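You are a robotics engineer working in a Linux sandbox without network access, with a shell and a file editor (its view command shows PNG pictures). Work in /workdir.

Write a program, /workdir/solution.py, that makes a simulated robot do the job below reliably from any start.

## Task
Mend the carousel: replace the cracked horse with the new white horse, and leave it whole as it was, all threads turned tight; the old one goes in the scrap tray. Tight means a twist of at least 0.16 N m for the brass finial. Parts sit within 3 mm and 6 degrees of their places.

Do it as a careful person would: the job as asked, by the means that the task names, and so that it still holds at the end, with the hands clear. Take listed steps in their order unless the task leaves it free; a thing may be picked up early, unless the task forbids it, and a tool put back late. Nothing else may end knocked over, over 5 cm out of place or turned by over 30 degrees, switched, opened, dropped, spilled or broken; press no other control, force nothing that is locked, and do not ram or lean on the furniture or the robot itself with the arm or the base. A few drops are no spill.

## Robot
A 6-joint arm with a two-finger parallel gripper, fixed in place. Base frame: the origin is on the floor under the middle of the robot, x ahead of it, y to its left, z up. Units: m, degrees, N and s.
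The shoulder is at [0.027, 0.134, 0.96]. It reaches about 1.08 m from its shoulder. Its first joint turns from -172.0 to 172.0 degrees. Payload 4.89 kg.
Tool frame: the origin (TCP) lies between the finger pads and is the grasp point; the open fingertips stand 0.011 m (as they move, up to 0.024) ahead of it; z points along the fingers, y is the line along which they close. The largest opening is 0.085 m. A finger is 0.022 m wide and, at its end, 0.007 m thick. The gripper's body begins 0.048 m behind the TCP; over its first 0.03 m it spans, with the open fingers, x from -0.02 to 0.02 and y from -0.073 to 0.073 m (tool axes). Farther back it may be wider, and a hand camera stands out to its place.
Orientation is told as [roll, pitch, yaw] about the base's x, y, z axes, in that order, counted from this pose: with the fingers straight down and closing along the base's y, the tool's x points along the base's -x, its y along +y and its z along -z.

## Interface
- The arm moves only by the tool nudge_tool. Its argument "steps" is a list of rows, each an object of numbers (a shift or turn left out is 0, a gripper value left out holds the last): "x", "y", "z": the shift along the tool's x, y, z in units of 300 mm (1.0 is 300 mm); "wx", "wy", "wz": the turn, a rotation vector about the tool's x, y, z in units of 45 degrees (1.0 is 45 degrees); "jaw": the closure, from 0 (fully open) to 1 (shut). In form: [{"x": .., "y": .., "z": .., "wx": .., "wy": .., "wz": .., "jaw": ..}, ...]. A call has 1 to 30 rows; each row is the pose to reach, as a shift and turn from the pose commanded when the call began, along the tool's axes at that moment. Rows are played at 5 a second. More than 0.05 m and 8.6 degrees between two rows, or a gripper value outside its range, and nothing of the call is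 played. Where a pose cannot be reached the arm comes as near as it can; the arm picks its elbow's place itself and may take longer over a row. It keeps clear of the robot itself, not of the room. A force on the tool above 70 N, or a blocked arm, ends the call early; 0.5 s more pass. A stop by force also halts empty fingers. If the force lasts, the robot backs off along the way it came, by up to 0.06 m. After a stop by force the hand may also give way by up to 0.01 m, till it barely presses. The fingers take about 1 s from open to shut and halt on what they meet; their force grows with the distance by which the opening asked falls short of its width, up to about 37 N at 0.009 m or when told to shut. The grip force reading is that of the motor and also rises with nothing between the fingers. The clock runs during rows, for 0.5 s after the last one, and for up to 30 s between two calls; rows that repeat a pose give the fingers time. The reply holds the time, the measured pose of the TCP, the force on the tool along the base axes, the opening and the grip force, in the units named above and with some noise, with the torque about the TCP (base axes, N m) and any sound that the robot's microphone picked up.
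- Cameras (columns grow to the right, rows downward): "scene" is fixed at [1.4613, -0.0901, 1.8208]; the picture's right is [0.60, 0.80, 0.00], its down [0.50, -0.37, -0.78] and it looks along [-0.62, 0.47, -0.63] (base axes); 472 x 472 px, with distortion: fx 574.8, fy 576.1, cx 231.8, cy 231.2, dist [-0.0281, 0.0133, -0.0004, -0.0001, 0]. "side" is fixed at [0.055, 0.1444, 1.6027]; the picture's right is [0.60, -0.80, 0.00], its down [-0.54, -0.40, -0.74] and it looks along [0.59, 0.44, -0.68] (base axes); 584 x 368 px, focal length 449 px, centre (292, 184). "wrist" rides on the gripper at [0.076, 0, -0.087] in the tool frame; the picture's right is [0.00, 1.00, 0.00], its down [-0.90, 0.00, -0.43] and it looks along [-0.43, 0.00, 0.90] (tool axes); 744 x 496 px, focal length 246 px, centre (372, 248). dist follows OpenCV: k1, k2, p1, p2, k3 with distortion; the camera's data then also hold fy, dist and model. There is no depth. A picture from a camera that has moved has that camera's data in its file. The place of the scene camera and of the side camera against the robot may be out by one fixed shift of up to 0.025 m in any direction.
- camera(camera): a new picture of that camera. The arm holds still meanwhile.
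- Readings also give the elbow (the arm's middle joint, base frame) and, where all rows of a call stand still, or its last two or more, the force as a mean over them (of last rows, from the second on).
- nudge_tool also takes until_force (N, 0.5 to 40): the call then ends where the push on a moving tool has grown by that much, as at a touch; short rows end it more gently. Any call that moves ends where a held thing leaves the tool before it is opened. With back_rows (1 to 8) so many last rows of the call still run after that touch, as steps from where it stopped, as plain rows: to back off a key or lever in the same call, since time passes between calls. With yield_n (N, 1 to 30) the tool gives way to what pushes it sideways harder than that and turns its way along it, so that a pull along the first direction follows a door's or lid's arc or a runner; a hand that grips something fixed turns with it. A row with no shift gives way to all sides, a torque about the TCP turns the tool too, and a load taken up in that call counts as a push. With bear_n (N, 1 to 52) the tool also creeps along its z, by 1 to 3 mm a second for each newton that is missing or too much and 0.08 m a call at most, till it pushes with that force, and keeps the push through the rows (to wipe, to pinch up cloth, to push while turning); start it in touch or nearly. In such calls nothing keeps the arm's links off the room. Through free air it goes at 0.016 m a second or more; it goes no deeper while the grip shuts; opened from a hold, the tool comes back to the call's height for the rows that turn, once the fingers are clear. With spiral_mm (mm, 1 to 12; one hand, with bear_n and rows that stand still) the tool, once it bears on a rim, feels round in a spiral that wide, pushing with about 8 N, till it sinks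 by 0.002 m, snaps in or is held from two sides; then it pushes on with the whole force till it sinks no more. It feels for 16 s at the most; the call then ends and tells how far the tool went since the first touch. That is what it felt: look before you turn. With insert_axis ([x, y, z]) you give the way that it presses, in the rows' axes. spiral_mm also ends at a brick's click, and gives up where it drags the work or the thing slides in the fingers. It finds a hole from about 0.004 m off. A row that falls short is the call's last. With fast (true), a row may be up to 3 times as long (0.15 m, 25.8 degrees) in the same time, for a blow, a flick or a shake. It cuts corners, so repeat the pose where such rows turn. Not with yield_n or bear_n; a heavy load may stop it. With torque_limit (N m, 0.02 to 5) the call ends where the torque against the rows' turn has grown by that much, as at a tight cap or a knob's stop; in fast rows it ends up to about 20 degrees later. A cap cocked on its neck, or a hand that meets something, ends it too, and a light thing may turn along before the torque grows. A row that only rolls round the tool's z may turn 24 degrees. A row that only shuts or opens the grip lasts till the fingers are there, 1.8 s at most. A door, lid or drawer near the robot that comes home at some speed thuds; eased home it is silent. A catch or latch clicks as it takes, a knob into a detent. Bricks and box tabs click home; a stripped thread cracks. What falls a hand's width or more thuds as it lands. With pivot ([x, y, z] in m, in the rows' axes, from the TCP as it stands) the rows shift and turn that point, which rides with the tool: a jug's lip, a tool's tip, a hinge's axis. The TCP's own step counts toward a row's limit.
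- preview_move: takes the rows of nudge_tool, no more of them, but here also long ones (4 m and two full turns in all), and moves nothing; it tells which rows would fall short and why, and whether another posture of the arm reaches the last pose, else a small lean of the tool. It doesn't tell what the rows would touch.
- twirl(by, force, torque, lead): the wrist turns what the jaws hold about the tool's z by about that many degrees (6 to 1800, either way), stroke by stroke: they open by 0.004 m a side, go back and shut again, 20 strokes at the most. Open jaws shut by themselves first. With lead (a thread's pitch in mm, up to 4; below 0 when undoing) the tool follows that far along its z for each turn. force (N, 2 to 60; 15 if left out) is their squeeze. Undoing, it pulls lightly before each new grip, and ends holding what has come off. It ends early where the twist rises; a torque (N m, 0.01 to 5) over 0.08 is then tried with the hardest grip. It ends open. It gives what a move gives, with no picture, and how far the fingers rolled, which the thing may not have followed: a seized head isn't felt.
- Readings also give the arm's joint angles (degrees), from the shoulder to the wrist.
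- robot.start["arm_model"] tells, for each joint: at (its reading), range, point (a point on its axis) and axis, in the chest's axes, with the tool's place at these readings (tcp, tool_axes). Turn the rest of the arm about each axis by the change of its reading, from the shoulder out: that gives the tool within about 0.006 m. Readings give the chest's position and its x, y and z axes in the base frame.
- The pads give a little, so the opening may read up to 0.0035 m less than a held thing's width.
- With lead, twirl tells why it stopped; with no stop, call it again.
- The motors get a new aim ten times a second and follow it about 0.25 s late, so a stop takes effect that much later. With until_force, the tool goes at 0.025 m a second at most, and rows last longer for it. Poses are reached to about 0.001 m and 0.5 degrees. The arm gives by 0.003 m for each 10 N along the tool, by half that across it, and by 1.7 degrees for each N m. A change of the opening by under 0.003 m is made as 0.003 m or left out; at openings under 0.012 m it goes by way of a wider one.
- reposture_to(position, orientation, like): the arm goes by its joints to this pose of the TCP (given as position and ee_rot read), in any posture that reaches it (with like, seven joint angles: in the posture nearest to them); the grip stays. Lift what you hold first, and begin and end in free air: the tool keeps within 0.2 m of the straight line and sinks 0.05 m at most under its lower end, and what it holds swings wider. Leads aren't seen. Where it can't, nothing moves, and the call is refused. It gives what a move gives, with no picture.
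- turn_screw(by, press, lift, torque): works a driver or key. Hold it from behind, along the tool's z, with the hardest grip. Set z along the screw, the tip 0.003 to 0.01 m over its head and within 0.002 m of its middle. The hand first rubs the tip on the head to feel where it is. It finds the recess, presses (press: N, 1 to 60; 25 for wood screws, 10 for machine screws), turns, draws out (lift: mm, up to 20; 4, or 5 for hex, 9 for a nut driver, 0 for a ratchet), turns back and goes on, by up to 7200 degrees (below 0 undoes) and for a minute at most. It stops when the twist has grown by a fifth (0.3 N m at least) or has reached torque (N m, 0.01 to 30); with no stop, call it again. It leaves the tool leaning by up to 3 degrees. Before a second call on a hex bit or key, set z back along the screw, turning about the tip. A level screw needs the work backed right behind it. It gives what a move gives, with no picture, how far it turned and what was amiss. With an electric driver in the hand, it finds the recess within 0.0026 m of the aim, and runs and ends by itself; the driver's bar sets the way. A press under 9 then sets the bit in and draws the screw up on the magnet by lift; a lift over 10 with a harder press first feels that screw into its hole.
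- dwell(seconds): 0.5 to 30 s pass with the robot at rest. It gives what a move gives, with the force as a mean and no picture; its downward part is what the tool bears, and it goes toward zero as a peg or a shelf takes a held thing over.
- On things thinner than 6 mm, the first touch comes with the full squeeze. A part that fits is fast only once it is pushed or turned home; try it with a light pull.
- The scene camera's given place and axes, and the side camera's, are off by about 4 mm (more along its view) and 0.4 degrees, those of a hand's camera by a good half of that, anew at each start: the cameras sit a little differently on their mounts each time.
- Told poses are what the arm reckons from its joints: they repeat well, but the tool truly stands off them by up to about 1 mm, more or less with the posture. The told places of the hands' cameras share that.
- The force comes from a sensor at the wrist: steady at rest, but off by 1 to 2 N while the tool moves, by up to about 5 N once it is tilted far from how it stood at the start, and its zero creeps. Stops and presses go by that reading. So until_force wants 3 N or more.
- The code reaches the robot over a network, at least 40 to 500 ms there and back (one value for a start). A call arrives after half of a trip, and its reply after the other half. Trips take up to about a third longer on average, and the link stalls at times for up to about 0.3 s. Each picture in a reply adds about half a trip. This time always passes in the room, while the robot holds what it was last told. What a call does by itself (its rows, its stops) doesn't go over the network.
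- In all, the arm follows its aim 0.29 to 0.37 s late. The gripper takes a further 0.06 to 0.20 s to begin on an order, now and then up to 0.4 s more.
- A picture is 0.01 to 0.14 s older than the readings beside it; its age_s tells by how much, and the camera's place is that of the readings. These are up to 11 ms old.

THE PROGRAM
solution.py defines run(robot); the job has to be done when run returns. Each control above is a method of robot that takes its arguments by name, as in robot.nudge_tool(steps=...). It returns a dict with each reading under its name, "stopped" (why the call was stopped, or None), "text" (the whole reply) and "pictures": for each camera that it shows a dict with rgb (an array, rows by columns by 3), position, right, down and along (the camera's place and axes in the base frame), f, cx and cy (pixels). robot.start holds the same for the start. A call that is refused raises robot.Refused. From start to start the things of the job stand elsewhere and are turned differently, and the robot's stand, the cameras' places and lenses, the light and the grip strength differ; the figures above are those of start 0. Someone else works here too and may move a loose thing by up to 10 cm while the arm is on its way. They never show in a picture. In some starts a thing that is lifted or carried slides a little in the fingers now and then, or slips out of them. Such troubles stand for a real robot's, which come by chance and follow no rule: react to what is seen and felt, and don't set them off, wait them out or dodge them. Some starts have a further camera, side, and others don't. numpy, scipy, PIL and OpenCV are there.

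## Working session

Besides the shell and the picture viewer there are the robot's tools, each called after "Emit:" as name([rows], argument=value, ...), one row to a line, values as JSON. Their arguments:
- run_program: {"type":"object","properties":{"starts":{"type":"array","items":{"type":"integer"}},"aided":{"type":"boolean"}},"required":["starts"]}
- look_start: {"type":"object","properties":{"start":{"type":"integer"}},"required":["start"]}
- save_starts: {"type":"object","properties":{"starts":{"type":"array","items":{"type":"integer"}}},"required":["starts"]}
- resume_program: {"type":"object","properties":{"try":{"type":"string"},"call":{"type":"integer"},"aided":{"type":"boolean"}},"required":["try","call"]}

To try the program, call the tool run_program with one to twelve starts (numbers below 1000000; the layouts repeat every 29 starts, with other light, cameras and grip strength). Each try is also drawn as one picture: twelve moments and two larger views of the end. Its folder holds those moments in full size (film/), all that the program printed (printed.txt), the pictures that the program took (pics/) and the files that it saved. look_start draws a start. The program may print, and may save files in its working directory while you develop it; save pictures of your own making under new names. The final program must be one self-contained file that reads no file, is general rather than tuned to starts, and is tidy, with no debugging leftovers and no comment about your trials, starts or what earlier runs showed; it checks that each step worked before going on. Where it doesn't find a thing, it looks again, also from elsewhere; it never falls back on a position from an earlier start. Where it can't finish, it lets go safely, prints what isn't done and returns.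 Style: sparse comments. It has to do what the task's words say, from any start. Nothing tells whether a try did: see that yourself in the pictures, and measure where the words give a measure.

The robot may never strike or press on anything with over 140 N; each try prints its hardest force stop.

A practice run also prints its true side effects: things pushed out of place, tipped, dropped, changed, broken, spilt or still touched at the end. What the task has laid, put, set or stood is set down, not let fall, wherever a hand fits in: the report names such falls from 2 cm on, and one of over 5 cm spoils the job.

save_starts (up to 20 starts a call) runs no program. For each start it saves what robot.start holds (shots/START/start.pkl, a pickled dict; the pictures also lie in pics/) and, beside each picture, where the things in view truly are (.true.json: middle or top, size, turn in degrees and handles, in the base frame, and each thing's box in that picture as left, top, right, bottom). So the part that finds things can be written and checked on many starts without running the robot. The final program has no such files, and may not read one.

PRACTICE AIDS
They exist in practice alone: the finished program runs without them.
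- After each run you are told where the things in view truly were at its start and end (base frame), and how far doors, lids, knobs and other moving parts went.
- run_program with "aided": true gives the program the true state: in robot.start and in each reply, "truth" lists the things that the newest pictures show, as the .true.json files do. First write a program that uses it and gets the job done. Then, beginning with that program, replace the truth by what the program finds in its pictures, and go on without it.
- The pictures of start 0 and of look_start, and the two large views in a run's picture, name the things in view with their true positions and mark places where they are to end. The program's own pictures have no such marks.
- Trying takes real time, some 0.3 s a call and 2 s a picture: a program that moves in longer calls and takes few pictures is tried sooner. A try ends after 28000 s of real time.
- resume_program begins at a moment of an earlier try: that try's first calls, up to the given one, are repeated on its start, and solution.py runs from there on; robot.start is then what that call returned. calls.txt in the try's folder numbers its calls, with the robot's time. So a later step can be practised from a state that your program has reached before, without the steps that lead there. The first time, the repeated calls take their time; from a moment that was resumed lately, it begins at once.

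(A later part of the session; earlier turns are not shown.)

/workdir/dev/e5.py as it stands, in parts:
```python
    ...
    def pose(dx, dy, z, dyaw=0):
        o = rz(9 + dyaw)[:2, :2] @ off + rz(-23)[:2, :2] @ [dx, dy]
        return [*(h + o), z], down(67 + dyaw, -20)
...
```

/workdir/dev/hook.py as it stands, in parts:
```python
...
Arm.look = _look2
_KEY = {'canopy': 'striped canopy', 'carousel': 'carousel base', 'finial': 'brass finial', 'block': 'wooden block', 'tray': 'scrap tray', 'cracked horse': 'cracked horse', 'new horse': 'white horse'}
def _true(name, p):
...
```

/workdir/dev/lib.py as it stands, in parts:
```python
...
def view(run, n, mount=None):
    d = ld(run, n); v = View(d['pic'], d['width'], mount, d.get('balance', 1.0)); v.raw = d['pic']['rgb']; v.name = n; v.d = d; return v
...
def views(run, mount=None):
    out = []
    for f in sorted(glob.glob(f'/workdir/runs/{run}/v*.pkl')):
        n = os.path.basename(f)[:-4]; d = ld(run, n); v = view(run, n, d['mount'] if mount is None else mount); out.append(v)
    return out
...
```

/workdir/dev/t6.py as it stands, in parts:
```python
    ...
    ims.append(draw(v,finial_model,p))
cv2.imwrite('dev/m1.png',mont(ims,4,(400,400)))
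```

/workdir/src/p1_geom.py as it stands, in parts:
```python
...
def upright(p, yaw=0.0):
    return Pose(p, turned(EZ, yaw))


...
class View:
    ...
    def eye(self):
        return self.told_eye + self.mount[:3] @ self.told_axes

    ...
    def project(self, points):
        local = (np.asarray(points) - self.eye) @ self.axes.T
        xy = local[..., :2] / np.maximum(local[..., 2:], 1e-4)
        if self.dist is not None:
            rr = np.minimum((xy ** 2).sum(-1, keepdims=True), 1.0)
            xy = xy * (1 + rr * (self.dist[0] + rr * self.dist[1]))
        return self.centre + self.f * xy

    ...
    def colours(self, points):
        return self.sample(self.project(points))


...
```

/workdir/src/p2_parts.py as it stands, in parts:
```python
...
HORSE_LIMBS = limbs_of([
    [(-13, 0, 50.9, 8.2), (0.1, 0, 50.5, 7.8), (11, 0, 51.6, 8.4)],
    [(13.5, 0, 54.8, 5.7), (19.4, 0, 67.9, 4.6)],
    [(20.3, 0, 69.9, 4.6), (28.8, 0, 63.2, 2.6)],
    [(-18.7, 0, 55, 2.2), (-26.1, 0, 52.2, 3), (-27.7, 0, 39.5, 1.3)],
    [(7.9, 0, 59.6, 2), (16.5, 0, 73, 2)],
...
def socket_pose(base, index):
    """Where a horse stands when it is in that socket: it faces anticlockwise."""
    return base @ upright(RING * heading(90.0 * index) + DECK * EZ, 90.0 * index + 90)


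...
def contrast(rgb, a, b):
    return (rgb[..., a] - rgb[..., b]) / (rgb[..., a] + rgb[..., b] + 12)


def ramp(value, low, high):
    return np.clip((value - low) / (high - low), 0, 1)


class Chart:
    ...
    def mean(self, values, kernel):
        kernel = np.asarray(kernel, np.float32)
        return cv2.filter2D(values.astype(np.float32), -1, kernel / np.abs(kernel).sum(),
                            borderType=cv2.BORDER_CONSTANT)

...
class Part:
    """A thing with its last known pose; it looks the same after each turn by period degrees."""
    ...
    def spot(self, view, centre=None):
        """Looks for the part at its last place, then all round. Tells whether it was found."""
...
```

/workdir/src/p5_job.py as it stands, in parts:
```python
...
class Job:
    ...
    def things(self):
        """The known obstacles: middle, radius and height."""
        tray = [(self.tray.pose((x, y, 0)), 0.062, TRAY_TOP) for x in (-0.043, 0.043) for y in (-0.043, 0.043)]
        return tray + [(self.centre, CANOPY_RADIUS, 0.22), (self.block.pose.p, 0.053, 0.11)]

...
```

```bash
cd /workdir; grep -n -v -E "unscrew|survey" runs/013_start16/printed.txt | cut -c1-230 | awk 'NR>=8 && NR<=135'
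```

```text
18:MOUNT [ 1.03  0.18 -0.35] [-0.23 -0.21 -0.07] [616.4 604.6 933.5] yaw -26.4 lean 0.0 sup 0.80 facing 90.0 spots (array([0.56142892, 0.78964599, 0.8       ]), 57.58426032203324) (array([0.42642892, 0.77464599, 0.8       ]), 64.6
21:SPOT canopy v05 [616.5 604.7 933.5] yaw -26.4 lean 0.0 sup 0.85  TRUE [0.617, 0.605, 0.961] yaw 4.0 tilt 0 z [0.934, 0.989]
88:HAND finial [ 617.5  604.9 1007.1] yaw -123.9 lean 1.2 sup 0.63 moved [ 0.9 -0.4  0. ]  TRUE [0.617, 0.605, 1.022] yaw -156.0 tilt 0 z [1.007, 1.037]
92:HAND finial [426.  773.  831.1] yaw 103.3 lean 0.6 sup 0.74 moved [ 0.1  0.5 -0.1]  TRUE [0.427, 0.773, 0.846] yaw 71.0 tilt 0 z [0.831, 0.861]
97:  #86 156.7 lift_canopy.sight.travel.go.follow.play [0.6078, 0.5931, 1.032] [0.2, -14.8, 47.4] F[0.3, -1.0, 0.3] T0.03 w0.0452 g0 q6 -10  
98:  #87 157.9 lift_canopy.sight.travel.go.feel [0.6077, 0.5931, 1.0321] [0.2, -14.8, 47.4] F[0.33, -0.7, 0.24] T0.02 w0.0452 g0 q6 -10  
99:LOOK v08 #88 157.9 lift_canopy.sight.look [0.6077, 0.5931, 1.0321] [0.2, -14.8, 47.4]
100:SPOT canopy v08 [616.4 604.6 933.6] yaw -26.4 lean 0.0 sup 0.93  TRUE [0.617, 0.605, 0.961] yaw 4.0 tilt 0 z [0.934, 0.989]
101:  #89 159.2 lift_canopy.grip.settle.go.follow.play [0.6085, 0.5961, 1.0191] [-0.3, -15.0, 47.5] F[-0.1, -0.9, 0.5] T0.01 w0.0452 g0 q6 -10  
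102:  #90 160.4 lift_canopy.grip.settle.go.follow.play [0.6087, 0.5961, 1.0177] [0.2, -14.8, 47.4] F[0.0, -0.7, 0.4] T0.00 w0.0452 g0 q6 -10  
103:  #91 161.6 lift_canopy.grip.settle.go.follow.play [0.6089, 0.5972, 1.0189] [0.0, -15.4, 47.1] F[0.3, -0.9, 0.4] T0.01 w0.0452 g0 q6 -10  
104:  #92 163.5 lift_canopy.grip.touch.follow.play [0.6121, 0.5998, 0.9991] [-0.2, -14.9, 47.6] F[0.0, -1.2, 0.4] T0.00 w0.0452 g0 q6 -10  
105:  #93 164.9 lift_canopy.grip.jaws.play [0.6121, 0.5998, 0.9992] [-0.2, -14.9, 47.6] F[0.13, -0.93, 0.51] T0.01 w0.0292 g30 q6 -10  
106:  #94 167.4 lift_canopy.go.follow.play [0.612, 0.5995, 1.0707] [-0.2, -14.9, 47.6] F[-0.3, -0.4, -2.2] T-0.01 w0.0292 g31 q6 -10  
107:LOOK v09 #95 167.4 lift_canopy.look [0.612, 0.5995, 1.0707] [-0.2, -14.9, 47.6]
108:HAND canopy [ 616.5  604.5 1005.3] yaw -26.4 lean 0.1 sup 0.75 moved [0.2 0.2 0.2]  TRUE [0.617, 0.604, 1.033] yaw 4.0 tilt 0 z [1.006, 1.061]
109:  #96 171.5 lift_canopy.travel.go.follow.play [0.558, 0.7845, 0.8962] [0.4, -15.2, 57.2] F[-0.1, -0.7, -1.6] T-0.01 w0.0292 g31 q6 -8  
110:LOOK v10 #97 171.5 lift_canopy.look [0.558, 0.7845, 0.8962] [0.4, -15.2, 57.2]
111:HAND canopy [561.2 790.9 830.6] yaw -16.7 lean 0.6 sup 0.76 moved [-0.   0.  -0.2]  TRUE [0.562, 0.791, 0.859] yaw 13.0 tilt 1 z [0.83, 0.887]
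112:  #98 172.9 lift_canopy.set_down.go.follow.play [0.5575, 0.7837, 0.877] [-0.3, -14.8, 57.4] F[-0.4, -0.6, -1.7] T-0.01 w0.0292 g31 q6 -8  
113:  #99 175.2 lift_canopy.set_down.touch.follow.play [0.5579, 0.7845, 0.8652] [-0.3, -14.8, 57.4] F[-0.3, -0.6, -1.6] T-0.03 w0.0292 g31 q6 -8 stopped in row 9: the force on the tool changed by as much as was asked; the commande
114:  #100 176.4 lift_canopy.set_down.release.jaws.play [0.5578, 0.7846, 0.8653] [-0.3, -14.8, 57.4] F[-0.14, -0.51, -0.14] T-0.03 w0.0455 g0 q6 -8  
115:  #101 177.9 lift_canopy.set_down.release.go.follow.play [0.5539, 0.7778, 0.8943] [-0.3, -14.8, 57.4] F[0.0, -0.1, -0.6] T-0.01 w0.0455 g0 q6 -8  
116:  #102 181.9 find_cracked.travel.go.follow.play [0.6169, 0.5346, 1.04] [0.2, -20.0, 90.0] F[-0.4, 0.0, 0.3] T-0.02 w0.0196 g0 q6 -60  
117:LOOK v11 #103 181.9 find_cracked.look [0.6169, 0.5346, 1.04] [0.2, -20.0, 90.0]
118:SPOT carousel v11 NOT FOUND 
119:  #104 184.6 find_cracked.search.travel.go.follow.play [0.5347, 0.5161, 1.1691] [-0.1, -0.1, 67.5] F[0.4, 0.1, -0.4] T-0.03 w0.0851 g0 q6 -31  
120:LOOK v12 #105 184.6 find_cracked.search [0.5347, 0.5161, 1.1691] [-0.1, -0.1, 67.5]
121:SPOT carousel v12 [616.7 604.3 800. ] yaw 3.1 lean 0.0 sup 0.72  TRUE [0.617, 0.605, 0.899] yaw 4.0 tilt 0 z [0.8, 0.998]
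122:tans [0.09 0.06 0.07 0.22] 3.0933529542128255
123:  #106 187.8 scrap_old.sight.travel.go.follow.play [0.6214, 0.5256, 0.9757] [-0.1, -35.1, 93.2] F[-0.9, -0.4, -0.8] T-0.07 w0.0200 g0 q6 -66  
124:LOOK v13 #107 187.8 scrap_old.sight.look [0.6214, 0.5256, 0.9757] [-0.1, -35.1, 93.2]
125:SPOT carousel v13 [616.4 604.2 799.6] yaw 3.6 lean 0.0 sup 0.90  TRUE [0.617, 0.605, 0.899] yaw 4.0 tilt 0 z [0.8, 0.998]
126:MATCH cracked horse [619.5 554.7 840.5] yaw 3.6 lean 0.4 sup 0.84 guess [619.6 554.3 840.6] yaw 3.6 lean 0.0 sup -1.00  TRUE [0.621, 0.555, 0.891] yaw 4.0 tilt 0 z [0.841, 0.942]
127:  #108 189.4 scrap_old.grip.settle.go.follow.play [0.6205, 0.5337, 0.9619] [-0.1, -35.0, 93.8] F[-0.4, 0.5, -0.6] T-0.02 w0.0200 g0 q6 -66  
128:  #109 190.6 scrap_old.grip.settle.go.follow.play [0.6209, 0.5348, 0.9621] [-0.1, -35.0, 93.8] F[-0.7, 0.8, -0.5] T-0.05 w0.0200 g0 q6 -66  
129:  #110 191.8 scrap_old.grip.settle.go.follow.play [0.6215, 0.5334, 0.9622] [0.1, -34.6, 93.1] F[-1.2, 0.4, -0.9] T-0.08 w0.0200 g0 q6 -66  
130:  #111 193.7 scrap_old.grip.touch.follow.play [0.6204, 0.5458, 0.9462] [0.0, -34.9, 93.7] F[-1.2, -0.5, -0.7] T-0.10 w0.0200 g0 q6 -65  
131:  #112 194.9 scrap_old.grip.settle.go.follow.play [0.6202, 0.5457, 0.9451] [-0.2, -35.4, 93.8] F[-1.0, -0.4, -0.5] T-0.07 w0.0200 g0 q6 -65  
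132:  #113 196.1 scrap_old.grip.settle.go.follow.play [0.6204, 0.545, 0.9465] [0.0, -34.9, 93.7] F[-0.7, -0.6, -0.4] T-0.06 w0.0200 g0 q6 -65  
133:  #114 197.3 scrap_old.grip.settle.go.follow.play [0.6206, 0.5459, 0.9452] [0.0, -34.9, 93.7] F[-0.3, 0.1, -0.5] T-0.01 w0.0200 g0 q6 -65  
134:  #115 198.8 scrap_old.grip.jaws.play [0.6207, 0.5458, 0.9452] [0.6, -35.1, 93.4] F[-0.32, 0.51, -0.7] T-0.02 w0.0040 g28 q6 -65  
135:  #116 200.6 scrap_old.go.follow.play [0.6207, 0.5459, 0.9688] [0.6, -35.1, 93.4] F[-1.2, 0.6, -1.3] T-0.12 w0.0040 g26 q6 -65  
136:LOOK v14 #117 200.6 scrap_old.look [0.6207, 0.5459, 0.9688] [0.6, -35.1, 93.4]
137:HAND cracked horse [618.8 555.2 864. ] yaw 4.0 lean 0.9 sup 0.78 moved [-0.8  0.4 -0.2]  TRUE [0.621, 0.555, 0.915] yaw 4.0 tilt 0 z [0.864, 0.966]
138:  #118 202.2 scrap_old.go.follow.play [0.6223, 0.4901, 0.9695] [0.4, -35.1, 93.4] F[-0.6, 0.3, -0.6] T-0.05 w0.0040 g26 q6 -70  
139:  #119 203.3 scrap_old.go.feel [0.6223, 0.4903, 0.9694] [0.4, -35.2, 93.4] F[-0.66, 0.38, -0.81] T-0.05 w0.0040 g26 q6 -70  
140:LOOK v15 #120 203.3 scrap_old.lay_in_tray.look [0.6223, 0.4903, 0.9694] [0.4, -35.2, 93.4]
141:HAND cracked horse [620.6 499.3 864.3] yaw 4.2 lean 0.9 sup 0.77 moved [-0.1 -0.5 -0.3]  TRUE [0.623, 0.499, 0.916] yaw 3.0 tilt 0 z [0.865, 0.966]
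142:SPOT tray v15 [404.4 614.1 799.7] yaw 0.1 lean 0.0 sup 0.65  TRUE [0.405, 0.615, 0.804] yaw 0.0 tilt None z None
143:  #121 207.0 scrap_old.lay_in_tray.round_carousel.go.follow.play [0.4045, 0.6071, 0.9684] [-0.6, -34.6, 89.9] F[-0.2, -0.2, -1.1] T-0.03 w0.0040 g26 q6 -44  
144:LOOK v16 #122 207.0 scrap_old.lay_in_tray.look [0.4045, 0.6071, 0.9684] [-0.6, -34.6, 89.9]
145:HAND cracked horse [404.8 615.2 863. ] yaw -0.1 lean 0.2 sup 0.90 moved [-0.1  0.  -0.2]  TRUE [0.406, 0.615, 0.914] yaw -1.0 tilt 1 z [0.864, 0.965]
146:SPOT tray v16 [404.5 614.  798.9] yaw -0.0 lean 0.0 sup 0.89  TRUE [0.405, 0.615, 0.804] yaw 0.0 tilt None z None
147:  #123 212.4 scrap_old.lay_in_tray.go.follow.play [0.4044, 0.5727, 0.8791] [18.6, 38.0, -61.5] F[-1.8, 0.1, -0.7] T-0.17 w0.0040 g26 q6 112  
148:  #124 214.0 scrap_old.lay_in_tray.go.follow.play [0.4037, 0.5675, 0.8702] [-0.1, 42.9, -89.8] F[-0.5, -0.1, -1.5] T-0.05 w0.0040 g26 q6 133  
149:LOOK v17 #125 214.0 scrap_old.lay_in_tray.look [0.4037, 0.5675, 0.8702] [-0.1, 42.9, -89.8]
150:HAND cracked horse [403.2 667.5 839.1] yaw 179.9 lean 78.3 sup 0.88 moved [-0.7 -1.2 -0.5]  TRUE [0.403, 0.618, 0.85] yaw -180.0 tilt 78 z [0.833, 0.868]
151:  #126 215.6 scrap_old.lay_in_tray.set_down.go.follow.play [0.404, 0.5683, 0.849] [0.2, 43.3, -90.0] F[-0.4, 0.2, -2.1] T-0.02 w0.0040 g26 q6 134  
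152:  #127 217.9 scrap_old.lay_in_tray.set_down.touch.follow.play [0.4038, 0.5676, 0.8378] [0.1, 43.1, -90.1] F[-1.3, -0.2, -1.3] T-0.12 w0.0040 g27 q6 134 stopped in row 8: the force on the tool changed by as much as was asked; t
153:  #128 219.2 scrap_old.lay_in_tray.set_down.release.jaws.play [0.4038, 0.5677, 0.8379] [0.1, 43.1, -90.1] F[-1.3, -0.25, -1.17] T-0.14 w0.0200 g0 q6 134  
154:  #129 220.6 scrap_old.lay_in_tray.set_down.release.go.follow.play [0.4033, 0.5468, 0.8603] [0.1, 43.1, -90.1] F[-0.6, 0.0, -2.3] T-0.06 w0.0200 g0 q6 132  
155:  #130 227.3 fit_new.sight.travel.go.follow.play [0.7626, 0.5091, 1.0193] [0.0, -14.9, 55.9] F[0.2, -0.4, 0.2] T0.00 w0.0200 g0 q6 -30  
156:LOOK v18 #131 227.3 fit_new.sight.look [0.7626, 0.5091, 1.0193] [0.0, -14.9, 55.9]
157:SPOT block v18 [812.6 543.2 800. ] yaw -10.1 lean 0.0 sup 0.92  TRUE [0.812, 0.544, 0.808] yaw -10.0 tilt 0 z [0.8, 0.816]
158:like [0.98, 0.1, 0.59, 0.12]
159:choice (0, 25) 0.012
160:  #132 230.0 fit_new.sight.travel.go.follow.play [0.8092, 0.5221, 0.9437] [-0.2, -24.9, 79.7] F[-0.4, 0.0, -0.6] T-0.02 w0.0200 g0 q6 -56  
161:LOOK v19 #133 230.0 fit_new.sight.look [0.8092, 0.5221, 0.9437] [-0.2, -24.9, 79.7]
162:SPOT block v19 [811.9 543.6 799.8] yaw -10.1 lean 0.0 sup 0.79  TRUE [0.812, 0.544, 0.808] yaw -10.0 tilt 0 z [0.8, 0.816]
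163:MATCH new horse [811.6 543.8 804.7] yaw -10.1 lean 0.4 sup 0.87 guess [811.9 543.6 804.8] yaw -10.1 lean 0.0 sup -1.00  TRUE [0.813, 0.544, 0.855] yaw -10.0 tilt 0 z [0.805, 0.906]
164:  #134 231.6 fit_new.grip.settle.go.follow.play [0.8095, 0.5294, 0.9293] [0.3, -25.0, 80.0] F[-0.4, -0.9, -0.5] T0.00 w0.0200 g0 q6 -56  
165:  #135 232.8 fit_new.grip.settle.go.follow.play [0.8094, 0.5294, 0.9292] [-0.2, -24.9, 79.7] F[-1.0, 0.0, 0.2] T-0.08 w0.0200 g0 q6 -56  
166:  #136 233.9 fit_new.grip.settle.go.follow.play [0.8094, 0.5284, 0.9296] [0.3, -25.0, 80.0] F[-0.9, 0.4, -0.1] T-0.06 w0.0200 g0 q6 -56  
167:  #137 235.9 fit_new.grip.touch.follow.play [0.8116, 0.5374, 0.9112] [-0.3, -25.4, 79.8] F[-1.0, -0.5, 0.7] T-0.07 w0.0200 g0 q6 -55  
168:  #138 237.0 fit_new.grip.settle.go.follow.play [0.8104, 0.5376, 0.9114] [-0.2, -24.9, 80.2] F[-0.4, 0.3, -0.3] T-0.02 w0.0200 g0 q6 -56  
169:  #139 238.2 fit_new.grip.settle.go.follow.play [0.8111, 0.5363, 0.9113] [0.3, -25.0, 79.5] F[-0.7, -0.5, -0.3] T-0.03 w0.0200 g0 q6 -55  
170:  #140 239.4 fit_new.grip.settle.go.follow.play [0.8113, 0.5373, 0.9112] [-0.2, -24.9, 80.2] F[-0.4, 0.2, -0.6] T-0.03 w0.0200 g0 q6 -56  
171:  #141 240.9 fit_new.grip.jaws.play [0.8113, 0.5373, 0.9112] [-0.2, -24.9, 80.2] F[-0.52, 0.15, -0.47] T-0.04 w0.0040 g26 q6 -56  
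172:  #142 242.5 fit_new.go.follow.play [0.8117, 0.5372, 0.9262] [-0.2, -24.9, 80.2] F[-0.4, -0.7, -1.3] T-0.04 w0.0040 g27 q6 -56  
173:  #143 243.9 fit_new.go.follow.play [0.8113, 0.5372, 0.9703] [-0.2, -24.9, 80.2] F[0.0, -0.4, -1.1] T-0.04 w0.0040 g27 q6 -56  
174:LOOK v20 #144 243.9 fit_new.look [0.8113, 0.5372, 0.9703] [-0.2, -24.9, 80.2]
175:HAND new horse [811.9 543.2 863.7] yaw -9.7 lean 0.5 sup 0.89 moved [ 0.3 -0.4 -0.1]  TRUE [0.814, 0.544, 0.915] yaw -10.0 tilt 0 z [0.864, 0.965]
176:SPOT carousel v20 [616.9 604.2 799.9] yaw 3.5 lean 0.0 sup 0.78  TRUE [0.617, 0.605, 0.899] yaw 4.0 tilt 0 z [0.8, 0.998]
177:  #145 247.3 fit_new.round_carousel.go.follow.play [0.623, 0.4944, 0.9711] [-0.6, -25.1, 93.5] F[-0.2, -0.2, -0.1] T-0.04 w0.0040 g27 q6 -68  
178:LOOK v21 #146 247.3 fit_new.look [0.623, 0.4944, 0.9711] [-0.6, -25.1, 93.5]
179:HAND new horse [622.8 500.9 864.2] yaw 3.0 lean 0.3 sup 0.81 moved [-0.1  0.  -0.3]  TRUE [0.624, 0.501, 0.915] yaw 3.0 tilt 1 z [0.865, 0.966]
180:SPOT carousel v21 [616.4 604.  799.8] yaw 3.8 lean 0.0 sup 0.75  TRUE [0.617, 0.605, 0.899] yaw 4.0 tilt 0 z [0.8, 0.998]
181:  #147 249.1 fit_new.go.follow.play [0.62, 0.5475, 0.9646] [-0.6, -25.1, 94.0] F[-0.9, -0.8, -1.4] T-0.08 w0.0040 g27 q6 -64  
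182:LOOK v22 #148 249.1 fit_new.look [0.62, 0.5475, 0.9646] [-0.6, -25.1, 94.0]
183:HAND new horse [619.8 554.3 857.6] yaw 3.9 lean 0.3 sup 0.87 moved [-0.   0.3 -0.1]  TRUE [0.621, 0.554, 0.909] yaw 3.0 tilt 1 z [0.858, 0.96]
184:SPOT carousel v22 [616.3 604.5 799.8] yaw 3.7 lean 0.0 sup 0.79  TRUE [0.617, 0.605, 0.899] yaw 4.0 tilt 0 z [0.8, 0.998]
185:  #149 250.5 fit_new.seat.settle.go.follow.play [0.6201, 0.5473, 0.9616] [-0.1, -25.3, 93.8] F[-0.2, -0.1, -0.4] T-0.03 w0.0040 g27 q6 -64  
186:  #150 251.7 fit_new.seat.settle.go.follow.play [0.62, 0.5473, 0.9617] [-0.8, -25.6, 94.1] F[-1.0, -0.5, -0.4] T-0.08 w0.0040 g27 q6 -64  
187:  #151 252.8 fit_new.seat.feel [0.62, 0.5473, 0.9616] [-0.8, -25.6, 94.1] F[-0.98, -0.27, -0.42] T-0.08 w0.0040 g27 q6 -64  
188:  #152 255.3 fit_new.seat.touch.follow.play [0.6195, 0.5468, 0.9472] [-0.8, -25.6, 93.6] F[-1.3, 0.9, 0.3] T-0.08 w0.0040 g27 q6 -64 stopped in row 9: the force on the tool changed by as much as was asked; the commanded pose n
189:  #153 256.7 fit_new.release.jaws.play [0.6195, 0.5469, 0.9472] [-0.7, -25.6, 93.6] F[-1.46, 0.54, -0.09] T-0.09 w0.0200 g0 q6 -64  
190:  #154 258.2 fit_new.release.go.follow.play [0.6205, 0.5338, 0.974] [-0.7, -25.6, 93.6] F[-1.0, 0.5, -1.6] T-0.09 w0.0200 g0 q6 -65  
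191:LOOK v23 #155 258.2 fit_new.look [0.6205, 0.5338, 0.974] [-0.7, -25.6, 93.6]
192:SPOT carousel v23 [616.4 604.3 799.6] yaw 3.7 lean 0.0 sup 0.86  TRUE [0.617, 0.605, 0.899] yaw 4.0 tilt 0 z [0.8, 0.998]
193:MATCH new horse [619.4 555.1 840.4] yaw 3.0 lean 1.0 sup 0.85 guess [619.6 554.4 840.6] yaw 3.7 lean 0.0 sup -1.00  TRUE [0.621, 0.555, 0.891] yaw 3.0 tilt 0 z [0.841, 0.942]
194:  #156 262.9 close_canopy.sight.travel.go.follow.play [0.5524, 0.777, 0.8978] [-0.4, -14.8, 57.7] F[0.1, -0.6, 0.5] T-0.01 w0.0448 g0 q6 -9  
195:LOOK v24 #157 262.9 close_canopy.sight.look [0.5524, 0.777, 0.8978] [-0.4, -14.8, 57.7]
196:SPOT canopy v24 [561.1 790.1 799.7] yaw -16.8 lean 0.0 sup 0.87  TRUE [0.562, 0.79, 0.827] yaw 13.0 tilt 0 z [0.8, 0.855]
197:  #158 264.3 close_canopy.grip.settle.go.follow.play [0.5547, 0.7807, 0.8847] [0.2, -15.1, 57.5] F[-0.4, -0.1, -0.2] T-0.02 w0.0448 g0 q6 -9  
198:  #159 265.5 close_canopy.grip.settle.go.follow.play [0.5556, 0.7802, 0.8846] [0.2, -15.1, 57.5] F[-0.3, -0.4, -0.1] T-0.01 w0.0448 g0 q6 -9  
199:  #160 266.6 close_canopy.grip.settle.go.follow.play [0.5548, 0.7806, 0.8836] [0.1, -14.6, 57.5] F[-0.2, -0.2, 0.3] T-0.04 w0.0448 g0 q6 -9  
200:  #161 268.4 close_canopy.grip.touch.follow.play [0.558, 0.7854, 0.8658] [-0.3, -15.2, 57.6] F[-0.4, -0.3, 0.7] T-0.02 w0.0448 g0 q6 -8  
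201:  #162 269.5 close_canopy.grip.settle.go.follow.play [0.5578, 0.7841, 0.865] [0.2, -15.1, 58.0] F[0.2, 0.0, 0.4] T-0.01 w0.0448 g0 q6 -9  
202:  #163 270.7 close_canopy.grip.settle.go.follow.play [0.5576, 0.7858, 0.8645] [-0.2, -14.8, 57.5] F[-0.2, -1.1, 0.1] T0.00 w0.0448 g0 q6 -8  
203:  #164 271.8 close_canopy.grip.settle.go.follow.play [0.5574, 0.7843, 0.8662] [-0.1, -15.3, 57.5] F[-0.1, -0.1, 0.5] T-0.03 w0.0448 g0 q6 -8  
204:  #165 273.2 close_canopy.grip.jaws.play [0.5573, 0.7843, 0.8662] [-0.1, -15.3, 57.5] F[-0.07, -0.14, 0.2] T-0.04 w0.0288 g31 q6 -8  
205:  #166 274.8 close_canopy.go.follow.play [0.5577, 0.7844, 0.8854] [-0.1, -15.2, 57.5] F[0.2, 0.0, -2.2] T-0.01 w0.0288 g31 q6 -8  
206:LOOK v25 #167 274.8 close_canopy.look [0.5577, 0.7844, 0.8854] [-0.1, -15.2, 57.5]
207:HAND canopy [561.4 790.3 818.9] yaw -16.8 lean 0.1 sup 0.71 moved [-0.   0.1  0. ]  TRUE [0.562, 0.79, 0.847] yaw 13.0 tilt 0 z [0.819, 0.874]
208:  #168 279.0 close_canopy.travel.go.follow.play [0.6132, 0.5995, 1.0723] [0.0, -14.7, 48.1] F[0.6, 0.0, -1.7] T-0.01 w0.0288 g31 q6 -11  
209:LOOK v26 #169 279.0 close_canopy.look [0.6132, 0.5995, 1.0723] [0.0, -14.7, 48.1]
210:HAND canopy [ 617.1  604.4 1005.5] yaw -26.2 lean 0.6 sup 0.74 moved [-0.2  0.1 -0.2]  TRUE [0.618, 0.605, 1.034] yaw 4.0 tilt 1 z [1.005, 1.062]
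211:SPOT carousel v26 NOT FOUND  TRUE [0.617, 0.605, 0.899] yaw 4.0 tilt 0 z [0.8, 0.998]
212:  #170 280.6 close_canopy.seat.settle.go.follow.play [0.6117, 0.5992, 1.0571] [-0.2, -15.4, 48.1] F[0.2, -0.5, -0.7] T0.01 w0.0288 g31 q6 -11  
213:  #171 281.8 close_canopy.seat.feel [0.6117, 0.5992, 1.0571] [-0.2, -15.4, 48.1] F[0.19, -0.43, -0.69] T0.01 w0.0288 g32 q6 -11  
214:  #172 286.8 close_canopy.seat.touch.follow.play [0.6123, 0.5989, 1.0] [-0.1, -15.4, 47.6] F[0.4, 0.4, 0.7] T0.02 w0.0288 g31 q6 -10 stopped in row 22: the force on the tool changed by as much as was asked; the commanded pose 
215:  #173 288.2 close_canopy.release.jaws.play [0.6123, 0.5989, 1.0] [-0.1, -15.5, 47.6] F[0.1, -0.25, 0.45] T0.02 w0.0455 g0 q6 -10  
216:  #174 289.8 close_canopy.release.go.follow.play [0.6068, 0.5928, 1.0287] [-0.1, -15.4, 47.6] F[-0.5, -0.4, 0.3] T-0.04 w0.0455 g0 q6 -10  
217:LOOK v27 #175 289.8 close_canopy.look [0.6068, 0.5928, 1.0287] [-0.1, -15.4, 47.6]
218:SPOT canopy v27 [616.9 604.1 933.7] yaw -26.7 lean 0.0 sup 0.89  TRUE [0.617, 0.604, 0.961] yaw 3.0 tilt 0 z [0.934, 0.989]
219:  #176 294.1 screw_on.sight.travel.go.follow.play [0.4265, 0.7752, 0.8567] [-0.1, -0.2, 64.6] F[0.3, 0.1, 0.5] T-0.03 w0.0455 g0 q6 -9  
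220:LOOK v28 #177 294.1 screw_on.sight.look [0.4265, 0.7752, 0.8567] [-0.1, -0.2, 64.6]
```

```bash
cd /workdir; cat dev/mont.py; for s in 2 13 16; do grep -E "LOOK.*(find_cracked|scrap_old)|tans|SPOT carousel" runs/013_start$s/printed.txt | head -8 | cut -c1-200; done; cat > dev/t10.py <<'E'
from dev.lib import *
ims=[]
for s in (2,13,16):
    for v in views(f'013_start{s}'):
        if 'find_cracked' in v.d['who']:
            t=tru(v,'carousel base')[0]; c=np.array(t['centre']); c[2]=0.88
            uv=v.project(c); h=int(246*0.11/np.linalg.norm(c-v.eye))
            x,y=int(uv[0]),int(uv[1])
            im=np.pad(v.raw,((300,300),(300,300),(0,0)))[y+300-h:y+300+h,x+300-h:x+300+h,::-1]
            im=cv2.resize(im,(480,480),interpolation=cv2.INTER_CUBIC)[::-1,::-1].copy(); cv2.putText(im,f'{s} {v.name}',(4,18),0,0.6,(0,255,255),2); ims.append(im)
while len(ims)%3: ims.append(np.zeros_like(ims[0]))
cv2.imwrite('dev/m1.png',np.vstack([np.hstack(ims[i:i+3]) for i in range(0,len(ims),3)]))
E
python3 -m dev.t10
```

```text
import cv2,numpy as np,sys
def mont(ims,cols,sz=None):
    if sz is None: sz=(max(i.shape[1] for i in ims),max(i.shape[0] for i in ims))
    rows=(len(ims)+cols-1)//cols
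    o=np.zeros((rows*sz[1],cols*sz[0],3),np.uint8)
    for k,i in enumerate(ims):
        s=min(sz[0]/i.shape[1],sz[1]/i.shape[0])
        j=cv2.resize(i,(int(i.shape[1]*s),int(i.shape[0]*s)),interpolation=cv2.INTER_AREA if s<1 else cv2.INTER_CUBIC) if s!=1 else i
        o[k//cols*sz[1]:k//cols*sz[1]+j.shape[0],k%cols*sz[0]:k%cols*sz[0]+j.shape[1]]=j
    return o
LOOK v11 #96 180.0 find_cracked.look [0.5668, 0.4697, 1.0406] [0.1, -19.9, 90.1]
SPOT carousel v11 [566.5 539.1 800.1] yaw 7.1 lean 0.0 sup 0.78  TRUE [0.567, 0.539, 0.899] yaw 7.0 tilt 0 z [0.8, 0.998]
tans [ 0.25 -0.28  0.07  0.18] 7.058928590344476
LOOK v11 #112 215.3 find_cracked.look [0.4513, 0.6566, 1.0394] [0.0, -20.0, 90.2]
SPOT carousel v11 [450.1 726.4 799.6] yaw -6.9 lean 0.0 sup 0.73  TRUE [0.449, 0.727, 0.899] yaw -7.0 tilt 0 z [0.8, 0.998]
tans [ 0.32 -0.27  0.08  0.18] -6.9269938272629945
LOOK v11 #103 181.9 find_cracked.look [0.6169, 0.5346, 1.04] [0.2, -20.0, 90.0]
SPOT carousel v11 NOT FOUND 
LOOK v12 #105 184.6 find_cracked.search [0.5347, 0.5161, 1.1691] [-0.1, -0.1, 67.5]
SPOT carousel v12 [616.7 604.3 800. ] yaw 3.1 lean 0.0 sup 0.72  TRUE [0.617, 0.605, 0.899] yaw 4.0 tilt 0 z [0.8, 0.998]
tans [0.09 0.06 0.07 0.22] 3.0933529542128255
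LOOK v13 #107 187.8 scrap_old.sight.look [0.6214, 0.5256, 0.9757] [-0.1, -35.1, 93.2]
SPOT carousel v13 [616.4 604.2 799.6] yaw 3.6 lean 0.0 sup 0.90  TRUE [0.617, 0.605, 0.899] yaw 4.0 tilt 0 z [0.8, 0.998]
LOOK v14 #117 200.6 scrap_old.look [0.6207, 0.5459, 0.9688] [0.6, -35.1, 93.4]
```

View /workdir/dev/m1.png

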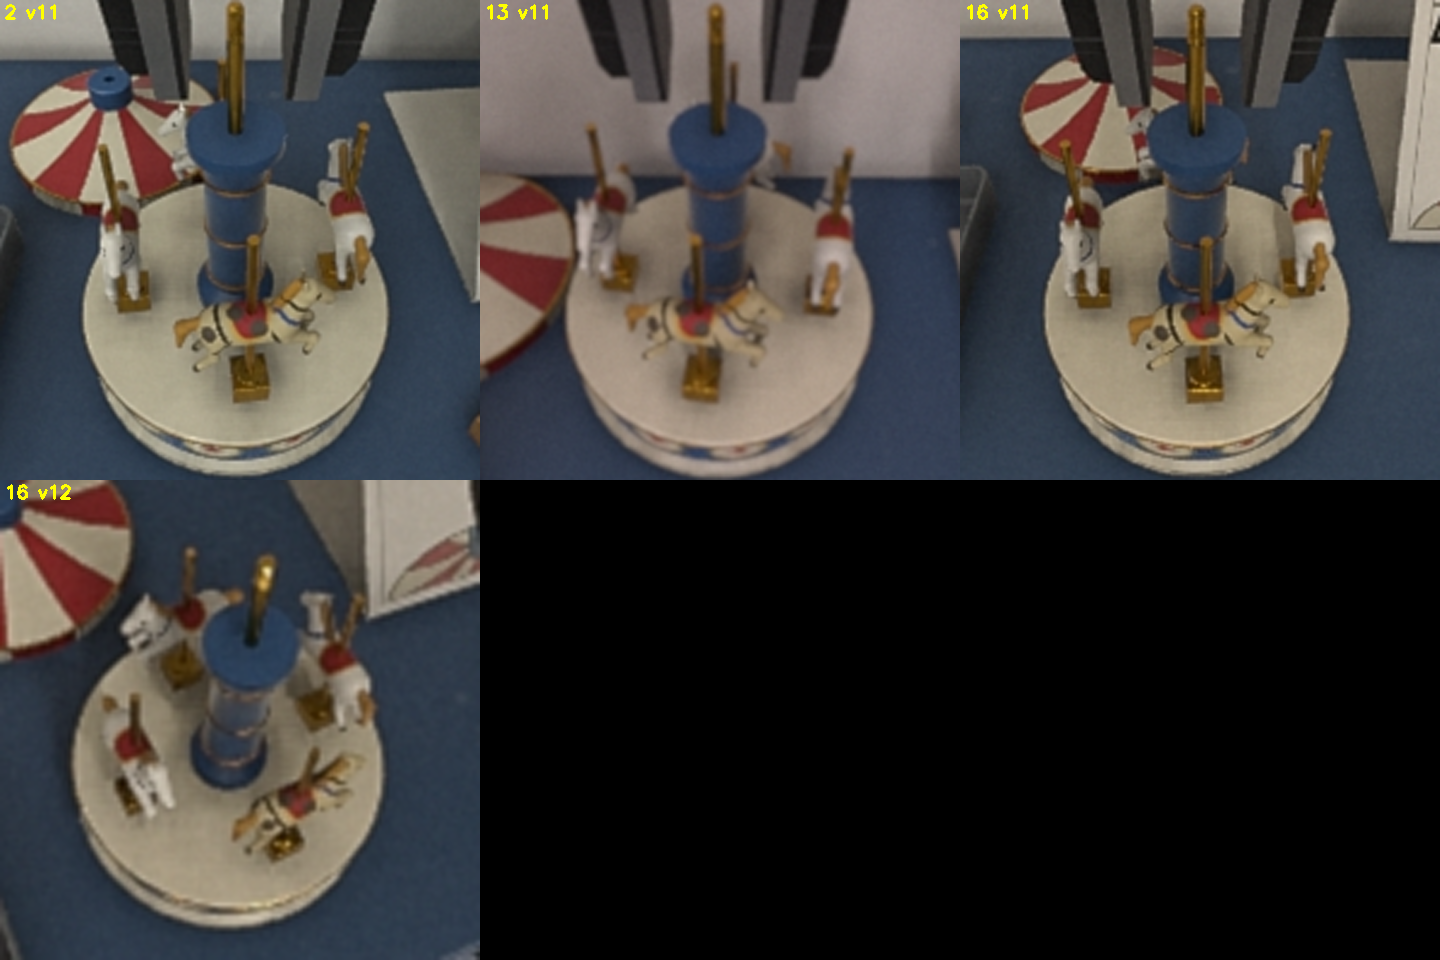

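```bash
cd /workdir; cat dev/e8.py | head -60; grep -n -i -B1 -A14 "twirl" runs/014_start16/printed.txt | cut -c1-220 | head -50; cat runs/014_start16/calls.txt | tail -8 | cut -c1-200
```

```text
def run(robot):
    arm = Arm(robot); aim = arm.tool
    def to(pose, n=2, hold=0):
        nonlocal aim
        l = aim.inv() @ pose; m = np.r_[l.p, Rotation.from_matrix(l.R).as_rotvec(degrees=True)]
        k = max(n, int(max(np.linalg.norm(m[:3]) / 0.04, np.linalg.norm(m[3:]) / 8)) + 1)
        arm.play([m * min(1, (j + 1) / k) for j in range(k + hold)]); d = pose.p - aim.p; aim = pose
        print('step', np.round(d * 1000, 1), 'err', np.round((arm.tool.p - aim.p) * 1000, 1), np.round(Rotation.from_matrix(arm.tool.R @ aim.R.T).as_rotvec(degrees=True), 1))
    c = np.array([0.6, 0.6, 1.05])
    to(hand(c, 60), hold=1); to(hand(c, 60), 1); to(hand(c, 60), 1)
    for ax in np.eye(3):
        for s in (0.3, 0.6, 0.9, 1.5, 0.9, 0.5, 0, -1, 2, 0):
            to(hand(c + ax * s * MM, 60), 1, 1)
    for k in range(3):
        to(hand(c + [0.03, 0.02, 0.0], 90), hold=1); to(hand(c, 60), hold=1); to(hand(c, 60), 1)
        to(hand(c + [-0.03, 0.02, -0.01], 30), hold=1); to(hand(c, 60), hold=1); to(hand(c, 60), 1)
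44 57.8 s nudge_tool
45 58.7 s nudge_tool
46 60.5 s nudge_tool
47 62.3 s nudge_tool
48 63.2 s nudge_tool
49 65.0 s nudge_tool
50 66.8 s nudge_tool
51 67.7 s nudge_tool
```

```bash
cd /workdir; ls runs/013_start0; grep -v "^ *$" runs/013_start0/printed.txt | tail -12 | cut -c1-260; python3 - <<'E'
from dev.cam import things
for t in things(0): print({k:v for k,v in t.items() if k!='box'})
E
```

```text
calls.txt
film
film.png
pics
printed.txt
solution.py
v00.pkl
v01.pkl
v02.pkl
v03.pkl
v04.pkl
v05.pkl
v06.pkl
  File "solution.py", line 1179, in run
    step()
    ~~~~^^
  File "solution.py", line 1008, in unscrew
    self.travel(finial_grip(point + 0.03 * EZ, yaw), height=arm.tool.p[2])
    ~~~~~~~~~~~^^^^^^^^^^^^^^^^^^^^^^^^^^^^^^^^^^^^^^^^^^^^^^^^^^^^^^^^^^^
  File "solution.py", line 797, in travel
    arm.go(*way, target, pace=0.03 if self.held else 0.04, opening=opening)
    ~~~~~~^^^^^^^^^^^^^^^^^^^^^^^^^^^^^^^^^^^^^^^^^^^^^^^^^^^^^^^^^^^^^^^^^
  File "solution.py", line 665, in go
    raise Trouble(f"the move was stopped: {self.reply['stopped']}")
<run_path>.Trouble: the move was stopped: stopped in row 6: the held thing left the tool; the commanded pose is now the measured one
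{'name': 'carousel base', 'centre': [0.573, 0.685, 0.899], 'size': [0.15, 0.15, 0.198], 'yaw': -23.0, 'tilt': 0, 'foot_top_z': [0.8, 0.998]}
{'name': 'white horse', 'centre': [0.722, 0.509, 0.855], 'size': [0.06, 0.015, 0.101], 'yaw': -32.0, 'tilt': 0, 'foot_top_z': [0.805, 0.906]}
{'name': 'white horse', 'centre': [0.619, 0.666, 0.891], 'size': [0.06, 0.015, 0.101], 'yaw': 67.0, 'tilt': 0, 'foot_top_z': [0.841, 0.942]}
{'name': 'white horse', 'centre': [0.592, 0.731, 0.891], 'size': [0.06, 0.015, 0.101], 'yaw': 157.0, 'tilt': 0, 'foot_top_z': [0.841, 0.942]}
{'name': 'white horse', 'centre': [0.526, 0.704, 0.891], 'size': [0.06, 0.015, 0.101], 'yaw': -113.0, 'tilt': 0, 'foot_top_z': [0.841, 0.942]}
{'name': 'striped canopy', 'centre': [0.573, 0.685, 0.961], 'size': [0.149, 0.149, 0.055], 'yaw': -23.0, 'tilt': 0, 'foot_top_z': [0.934, 0.989]}
{'name': 'brass finial', 'centre': [0.573, 0.685, 1.004], 'size': [0.025, 0.025, 0.03], 'yaw': -23.0, 'tilt': 0, 'foot_top_z': [0.989, 1.019]}
{'name': 'cracked horse', 'centre': [0.554, 0.639, 0.891], 'size': [0.06, 0.015, 0.101], 'yaw': -23.0, 'tilt': 0, 'foot_top_z': [0.841, 0.942]}
{'name': 'scrap tray', 'top': [0.355, 0.565, 0.804], 'size': [0.164, 0.164], 'yaw': 0.0}
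```

```bash
cd /workdir; grep -l "twirl" runs/*/calls.txt; for f in $(grep -l twirl runs/*/calls.txt); do d=$(dirname $f); echo == $d; grep -n -i -A3 -E "twirl|twist at" $d/printed.txt | cut -c1-260 | head -14; done; grep -E "^  #(9[0-9]|10[0-9]) " runs/013_start0/printed.txt | tail -5 | cut -c1-300; grep -E "MOUNT|HAND" runs/013_start0/printed.txt | cut -c1-330
```

```text
runs/004_start0/calls.txt
runs/010_start0/calls.txt
== runs/004_start0
== runs/010_start0
108:twirl 82.1 [0.5728, 0.6855, 1.0151] [0.0, 0.0, 38.0] [-0.1, -0.42, -0.06] [0.1, -0.01, 0.01] 0.0376 0.1 the twist at the wrist rose to the torque asked for []
109-time: 82.1
110-position: [0.5728, 0.6855, 1.0151]
111-ee_rot: [0.0, 0.0, 38.0]
--
123:stopped: the twist at the wrist rose to the torque asked for
124-    carousel base [0.573, 0.685, 0.899] -23.0 0 [0.8, 0.998]
125-    brass finial [0.573, 0.685, 1.004] -38.0 0 [0.989, 1.019]
MOUNT [-0.94  0.15 -1.36] [-0.04  0.15 -0.2 ] [572.5 685.3 933.6] yaw 6.5 lean 0.0 sup 0.79 facing 90.0 spots (array([0.42750994, 0.76526443, 0.8       ]), 64.34785890098134) (array([0.29250994, 0.75026443, 0.8       ]), 72.78158280645488)
HAND finial [ 573.5  685.  1006.7] yaw -123.8 lean 1.1 sup 0.47 moved [0.6 0.  0.2]  TRUE [0.573, 0.685, 1.022] yaw 178.0 tilt 0 z [1.007, 1.037]
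```

View /workdir/runs/013_start0/film.png

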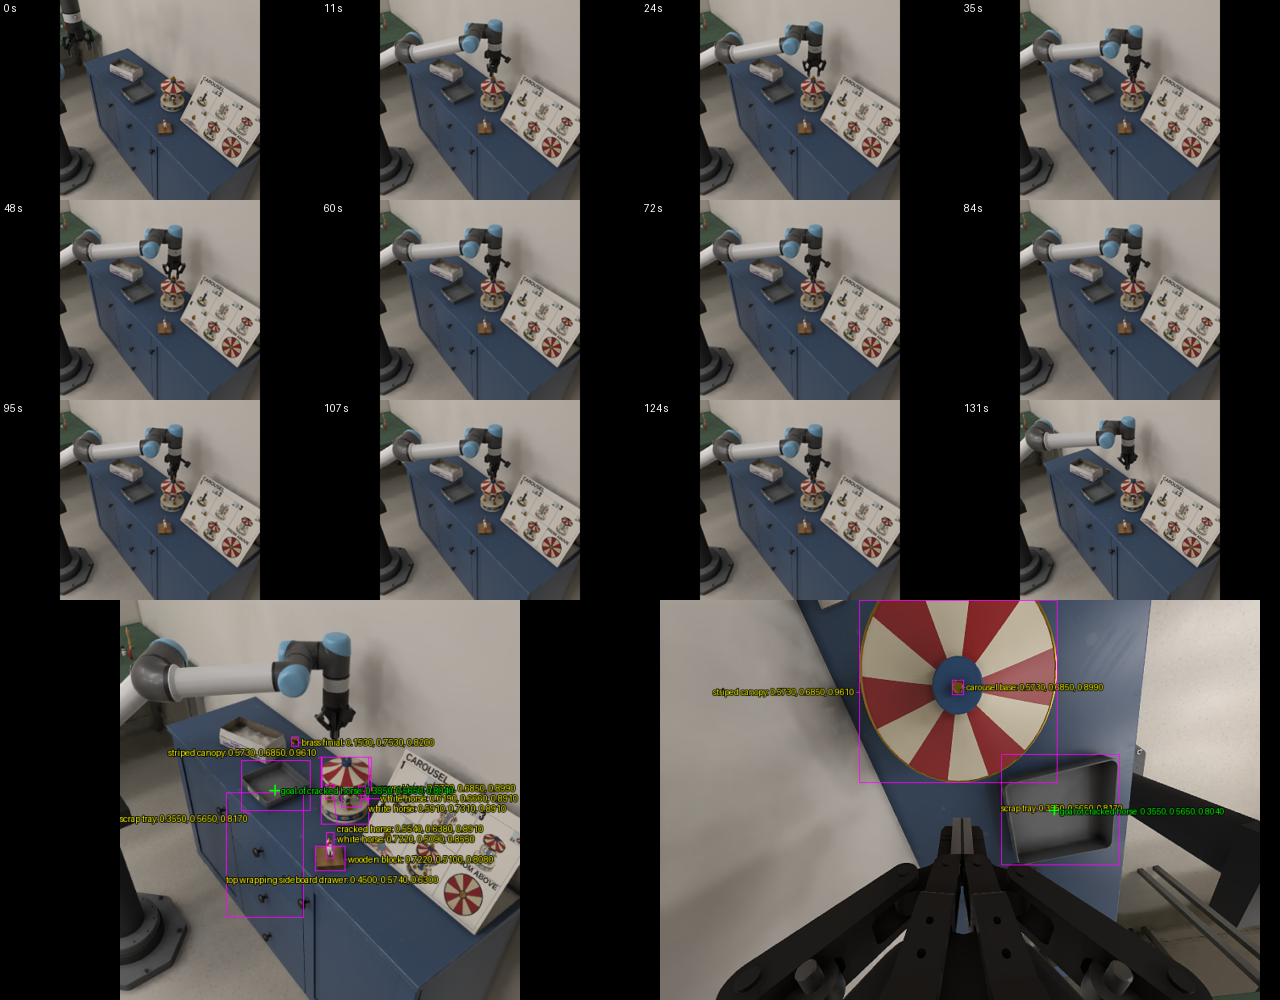

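```bash
cd /workdir; cat > dev/t11.py <<'E'
from dev.lib import *
FLESH = (lambda a,b: np.vstack([ (a+s*(b-a))[:,:3] + 0.5*(a+s*(b-a))[:,3:]*d for s in (0.1,0.5,0.9) for d in np.vstack([np.eye(3),-np.eye(3)])]))(HORSE_LIMBS[:4,0],HORSE_LIMBS[:4,1])
def tan(view, pose):
    rgb = view.colours(pose(FLESH))[0]
    warmth = contrast(rgb, 0, 2); coat = ramp(contrast(rgb,0,1),0.16,0.12)*ramp(warmth,-0.08,-0.03)*ramp(warmth,0.36,0.3)*ramp(rgb[...,1],50,70)
    o=np.argsort(warmth); cw=np.cumsum(coat[o]); med=warmth[o][np.searchsorted(cw,cw[-1]/2)]
    return '%.2f/%.2f/%+.2f'%(coat.mean(), med, (coat*(2*ramp(warmth,0.11,0.16)-1)).mean())
for s in (2,13,16):
    for v in views(f'013_start{s}'):
        if any(k in v.d['who'] for k in ('find_cracked','scrap_old','fit_new')):
            t=tru(v,'carousel base')
            if not t: continue
            t=t[0]; c=np.array(t['centre']); c[2]=0.8
            b=Part('b',base_model,base_guesses,90); b.pose=upright(c,t['yaw']); ok=b.spot(v)
            print(s,v.name,v.d['who'][:18],ok,[tan(v,socket_pose(b.pose,k)) for k in range(4)])
E
python3 -m dev.t11
```

```text
2 v11 find_cracked.look True ['0.72/0.12/-0.06', '0.33/0.06/-0.33', '0.85/0.06/-0.67', '0.73/0.19/+0.60']
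13 v11 find_cracked.look True ['0.52/0.12/-0.05', '0.04/-0.04/-0.04', '0.79/0.07/-0.65', '0.75/0.19/+0.64']
16 v11 find_cracked.look True ['0.65/0.13/-0.03', '0.29/0.06/-0.29', '0.81/0.06/-0.68', '0.72/0.19/+0.57']
16 v12 find_cracked.searc True ['0.72/0.08/-0.29', '0.72/0.06/-0.59', '0.71/0.06/-0.53', '0.64/0.20/+0.61']
16 v13 scrap_old.sight.lo True ['0.67/0.10/-0.12', '0.43/0.06/-0.16', '0.90/0.06/-0.85', '0.74/0.19/+0.66']
16 v14 scrap_old.look True ['0.53/0.08/-0.24', '0.41/0.06/-0.24', '0.88/0.07/-0.78', '0.65/0.18/+0.26']
16 v15 scrap_old.lay_in_t True ['0.66/0.10/-0.16', '0.46/0.04/-0.46', '0.96/0.06/-0.89', '0.36/0.19/+0.26']
16 v16 scrap_old.lay_in_t True ['0.00/0.36/+0.00', '0.81/0.06/-0.70', '0.72/0.06/-0.62', '0.78/0.10/-0.60']
16 v17 scrap_old.lay_in_t True ['0.79/0.08/-0.57', '1.00/0.08/-1.00', '0.86/0.09/-0.71', '0.97/0.11/-0.80']
16 v18 fit_new.sight.look True ['0.40/0.12/-0.07', '0.15/0.07/-0.11', '0.72/0.07/-0.61', '0.49/0.10/-0.46']
16 v19 fit_new.sight.look True ['0.70/0.09/-0.40', '0.61/0.08/-0.32', '0.78/0.07/-0.55', '0.16/0.08/-0.13']
16 v20 fit_new.look True ['0.65/0.10/-0.41', '0.70/0.07/-0.36', '0.77/0.07/-0.68', '0.31/0.10/-0.23']
16 v21 fit_new.look True ['0.65/0.10/-0.14', '0.25/0.04/-0.23', '0.91/0.06/-0.88', '0.64/0.12/-0.38']
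16 v22 fit_new.look True ['0.51/0.09/-0.21', '0.18/0.02/-0.18', '0.80/0.07/-0.76', '0.56/0.06/-0.42']
16 v23 fit_new.look True ['0.56/0.09/-0.17', '0.21/0.03/-0.06', '0.86/0.06/-0.81', '0.71/0.05/-0.53']
```

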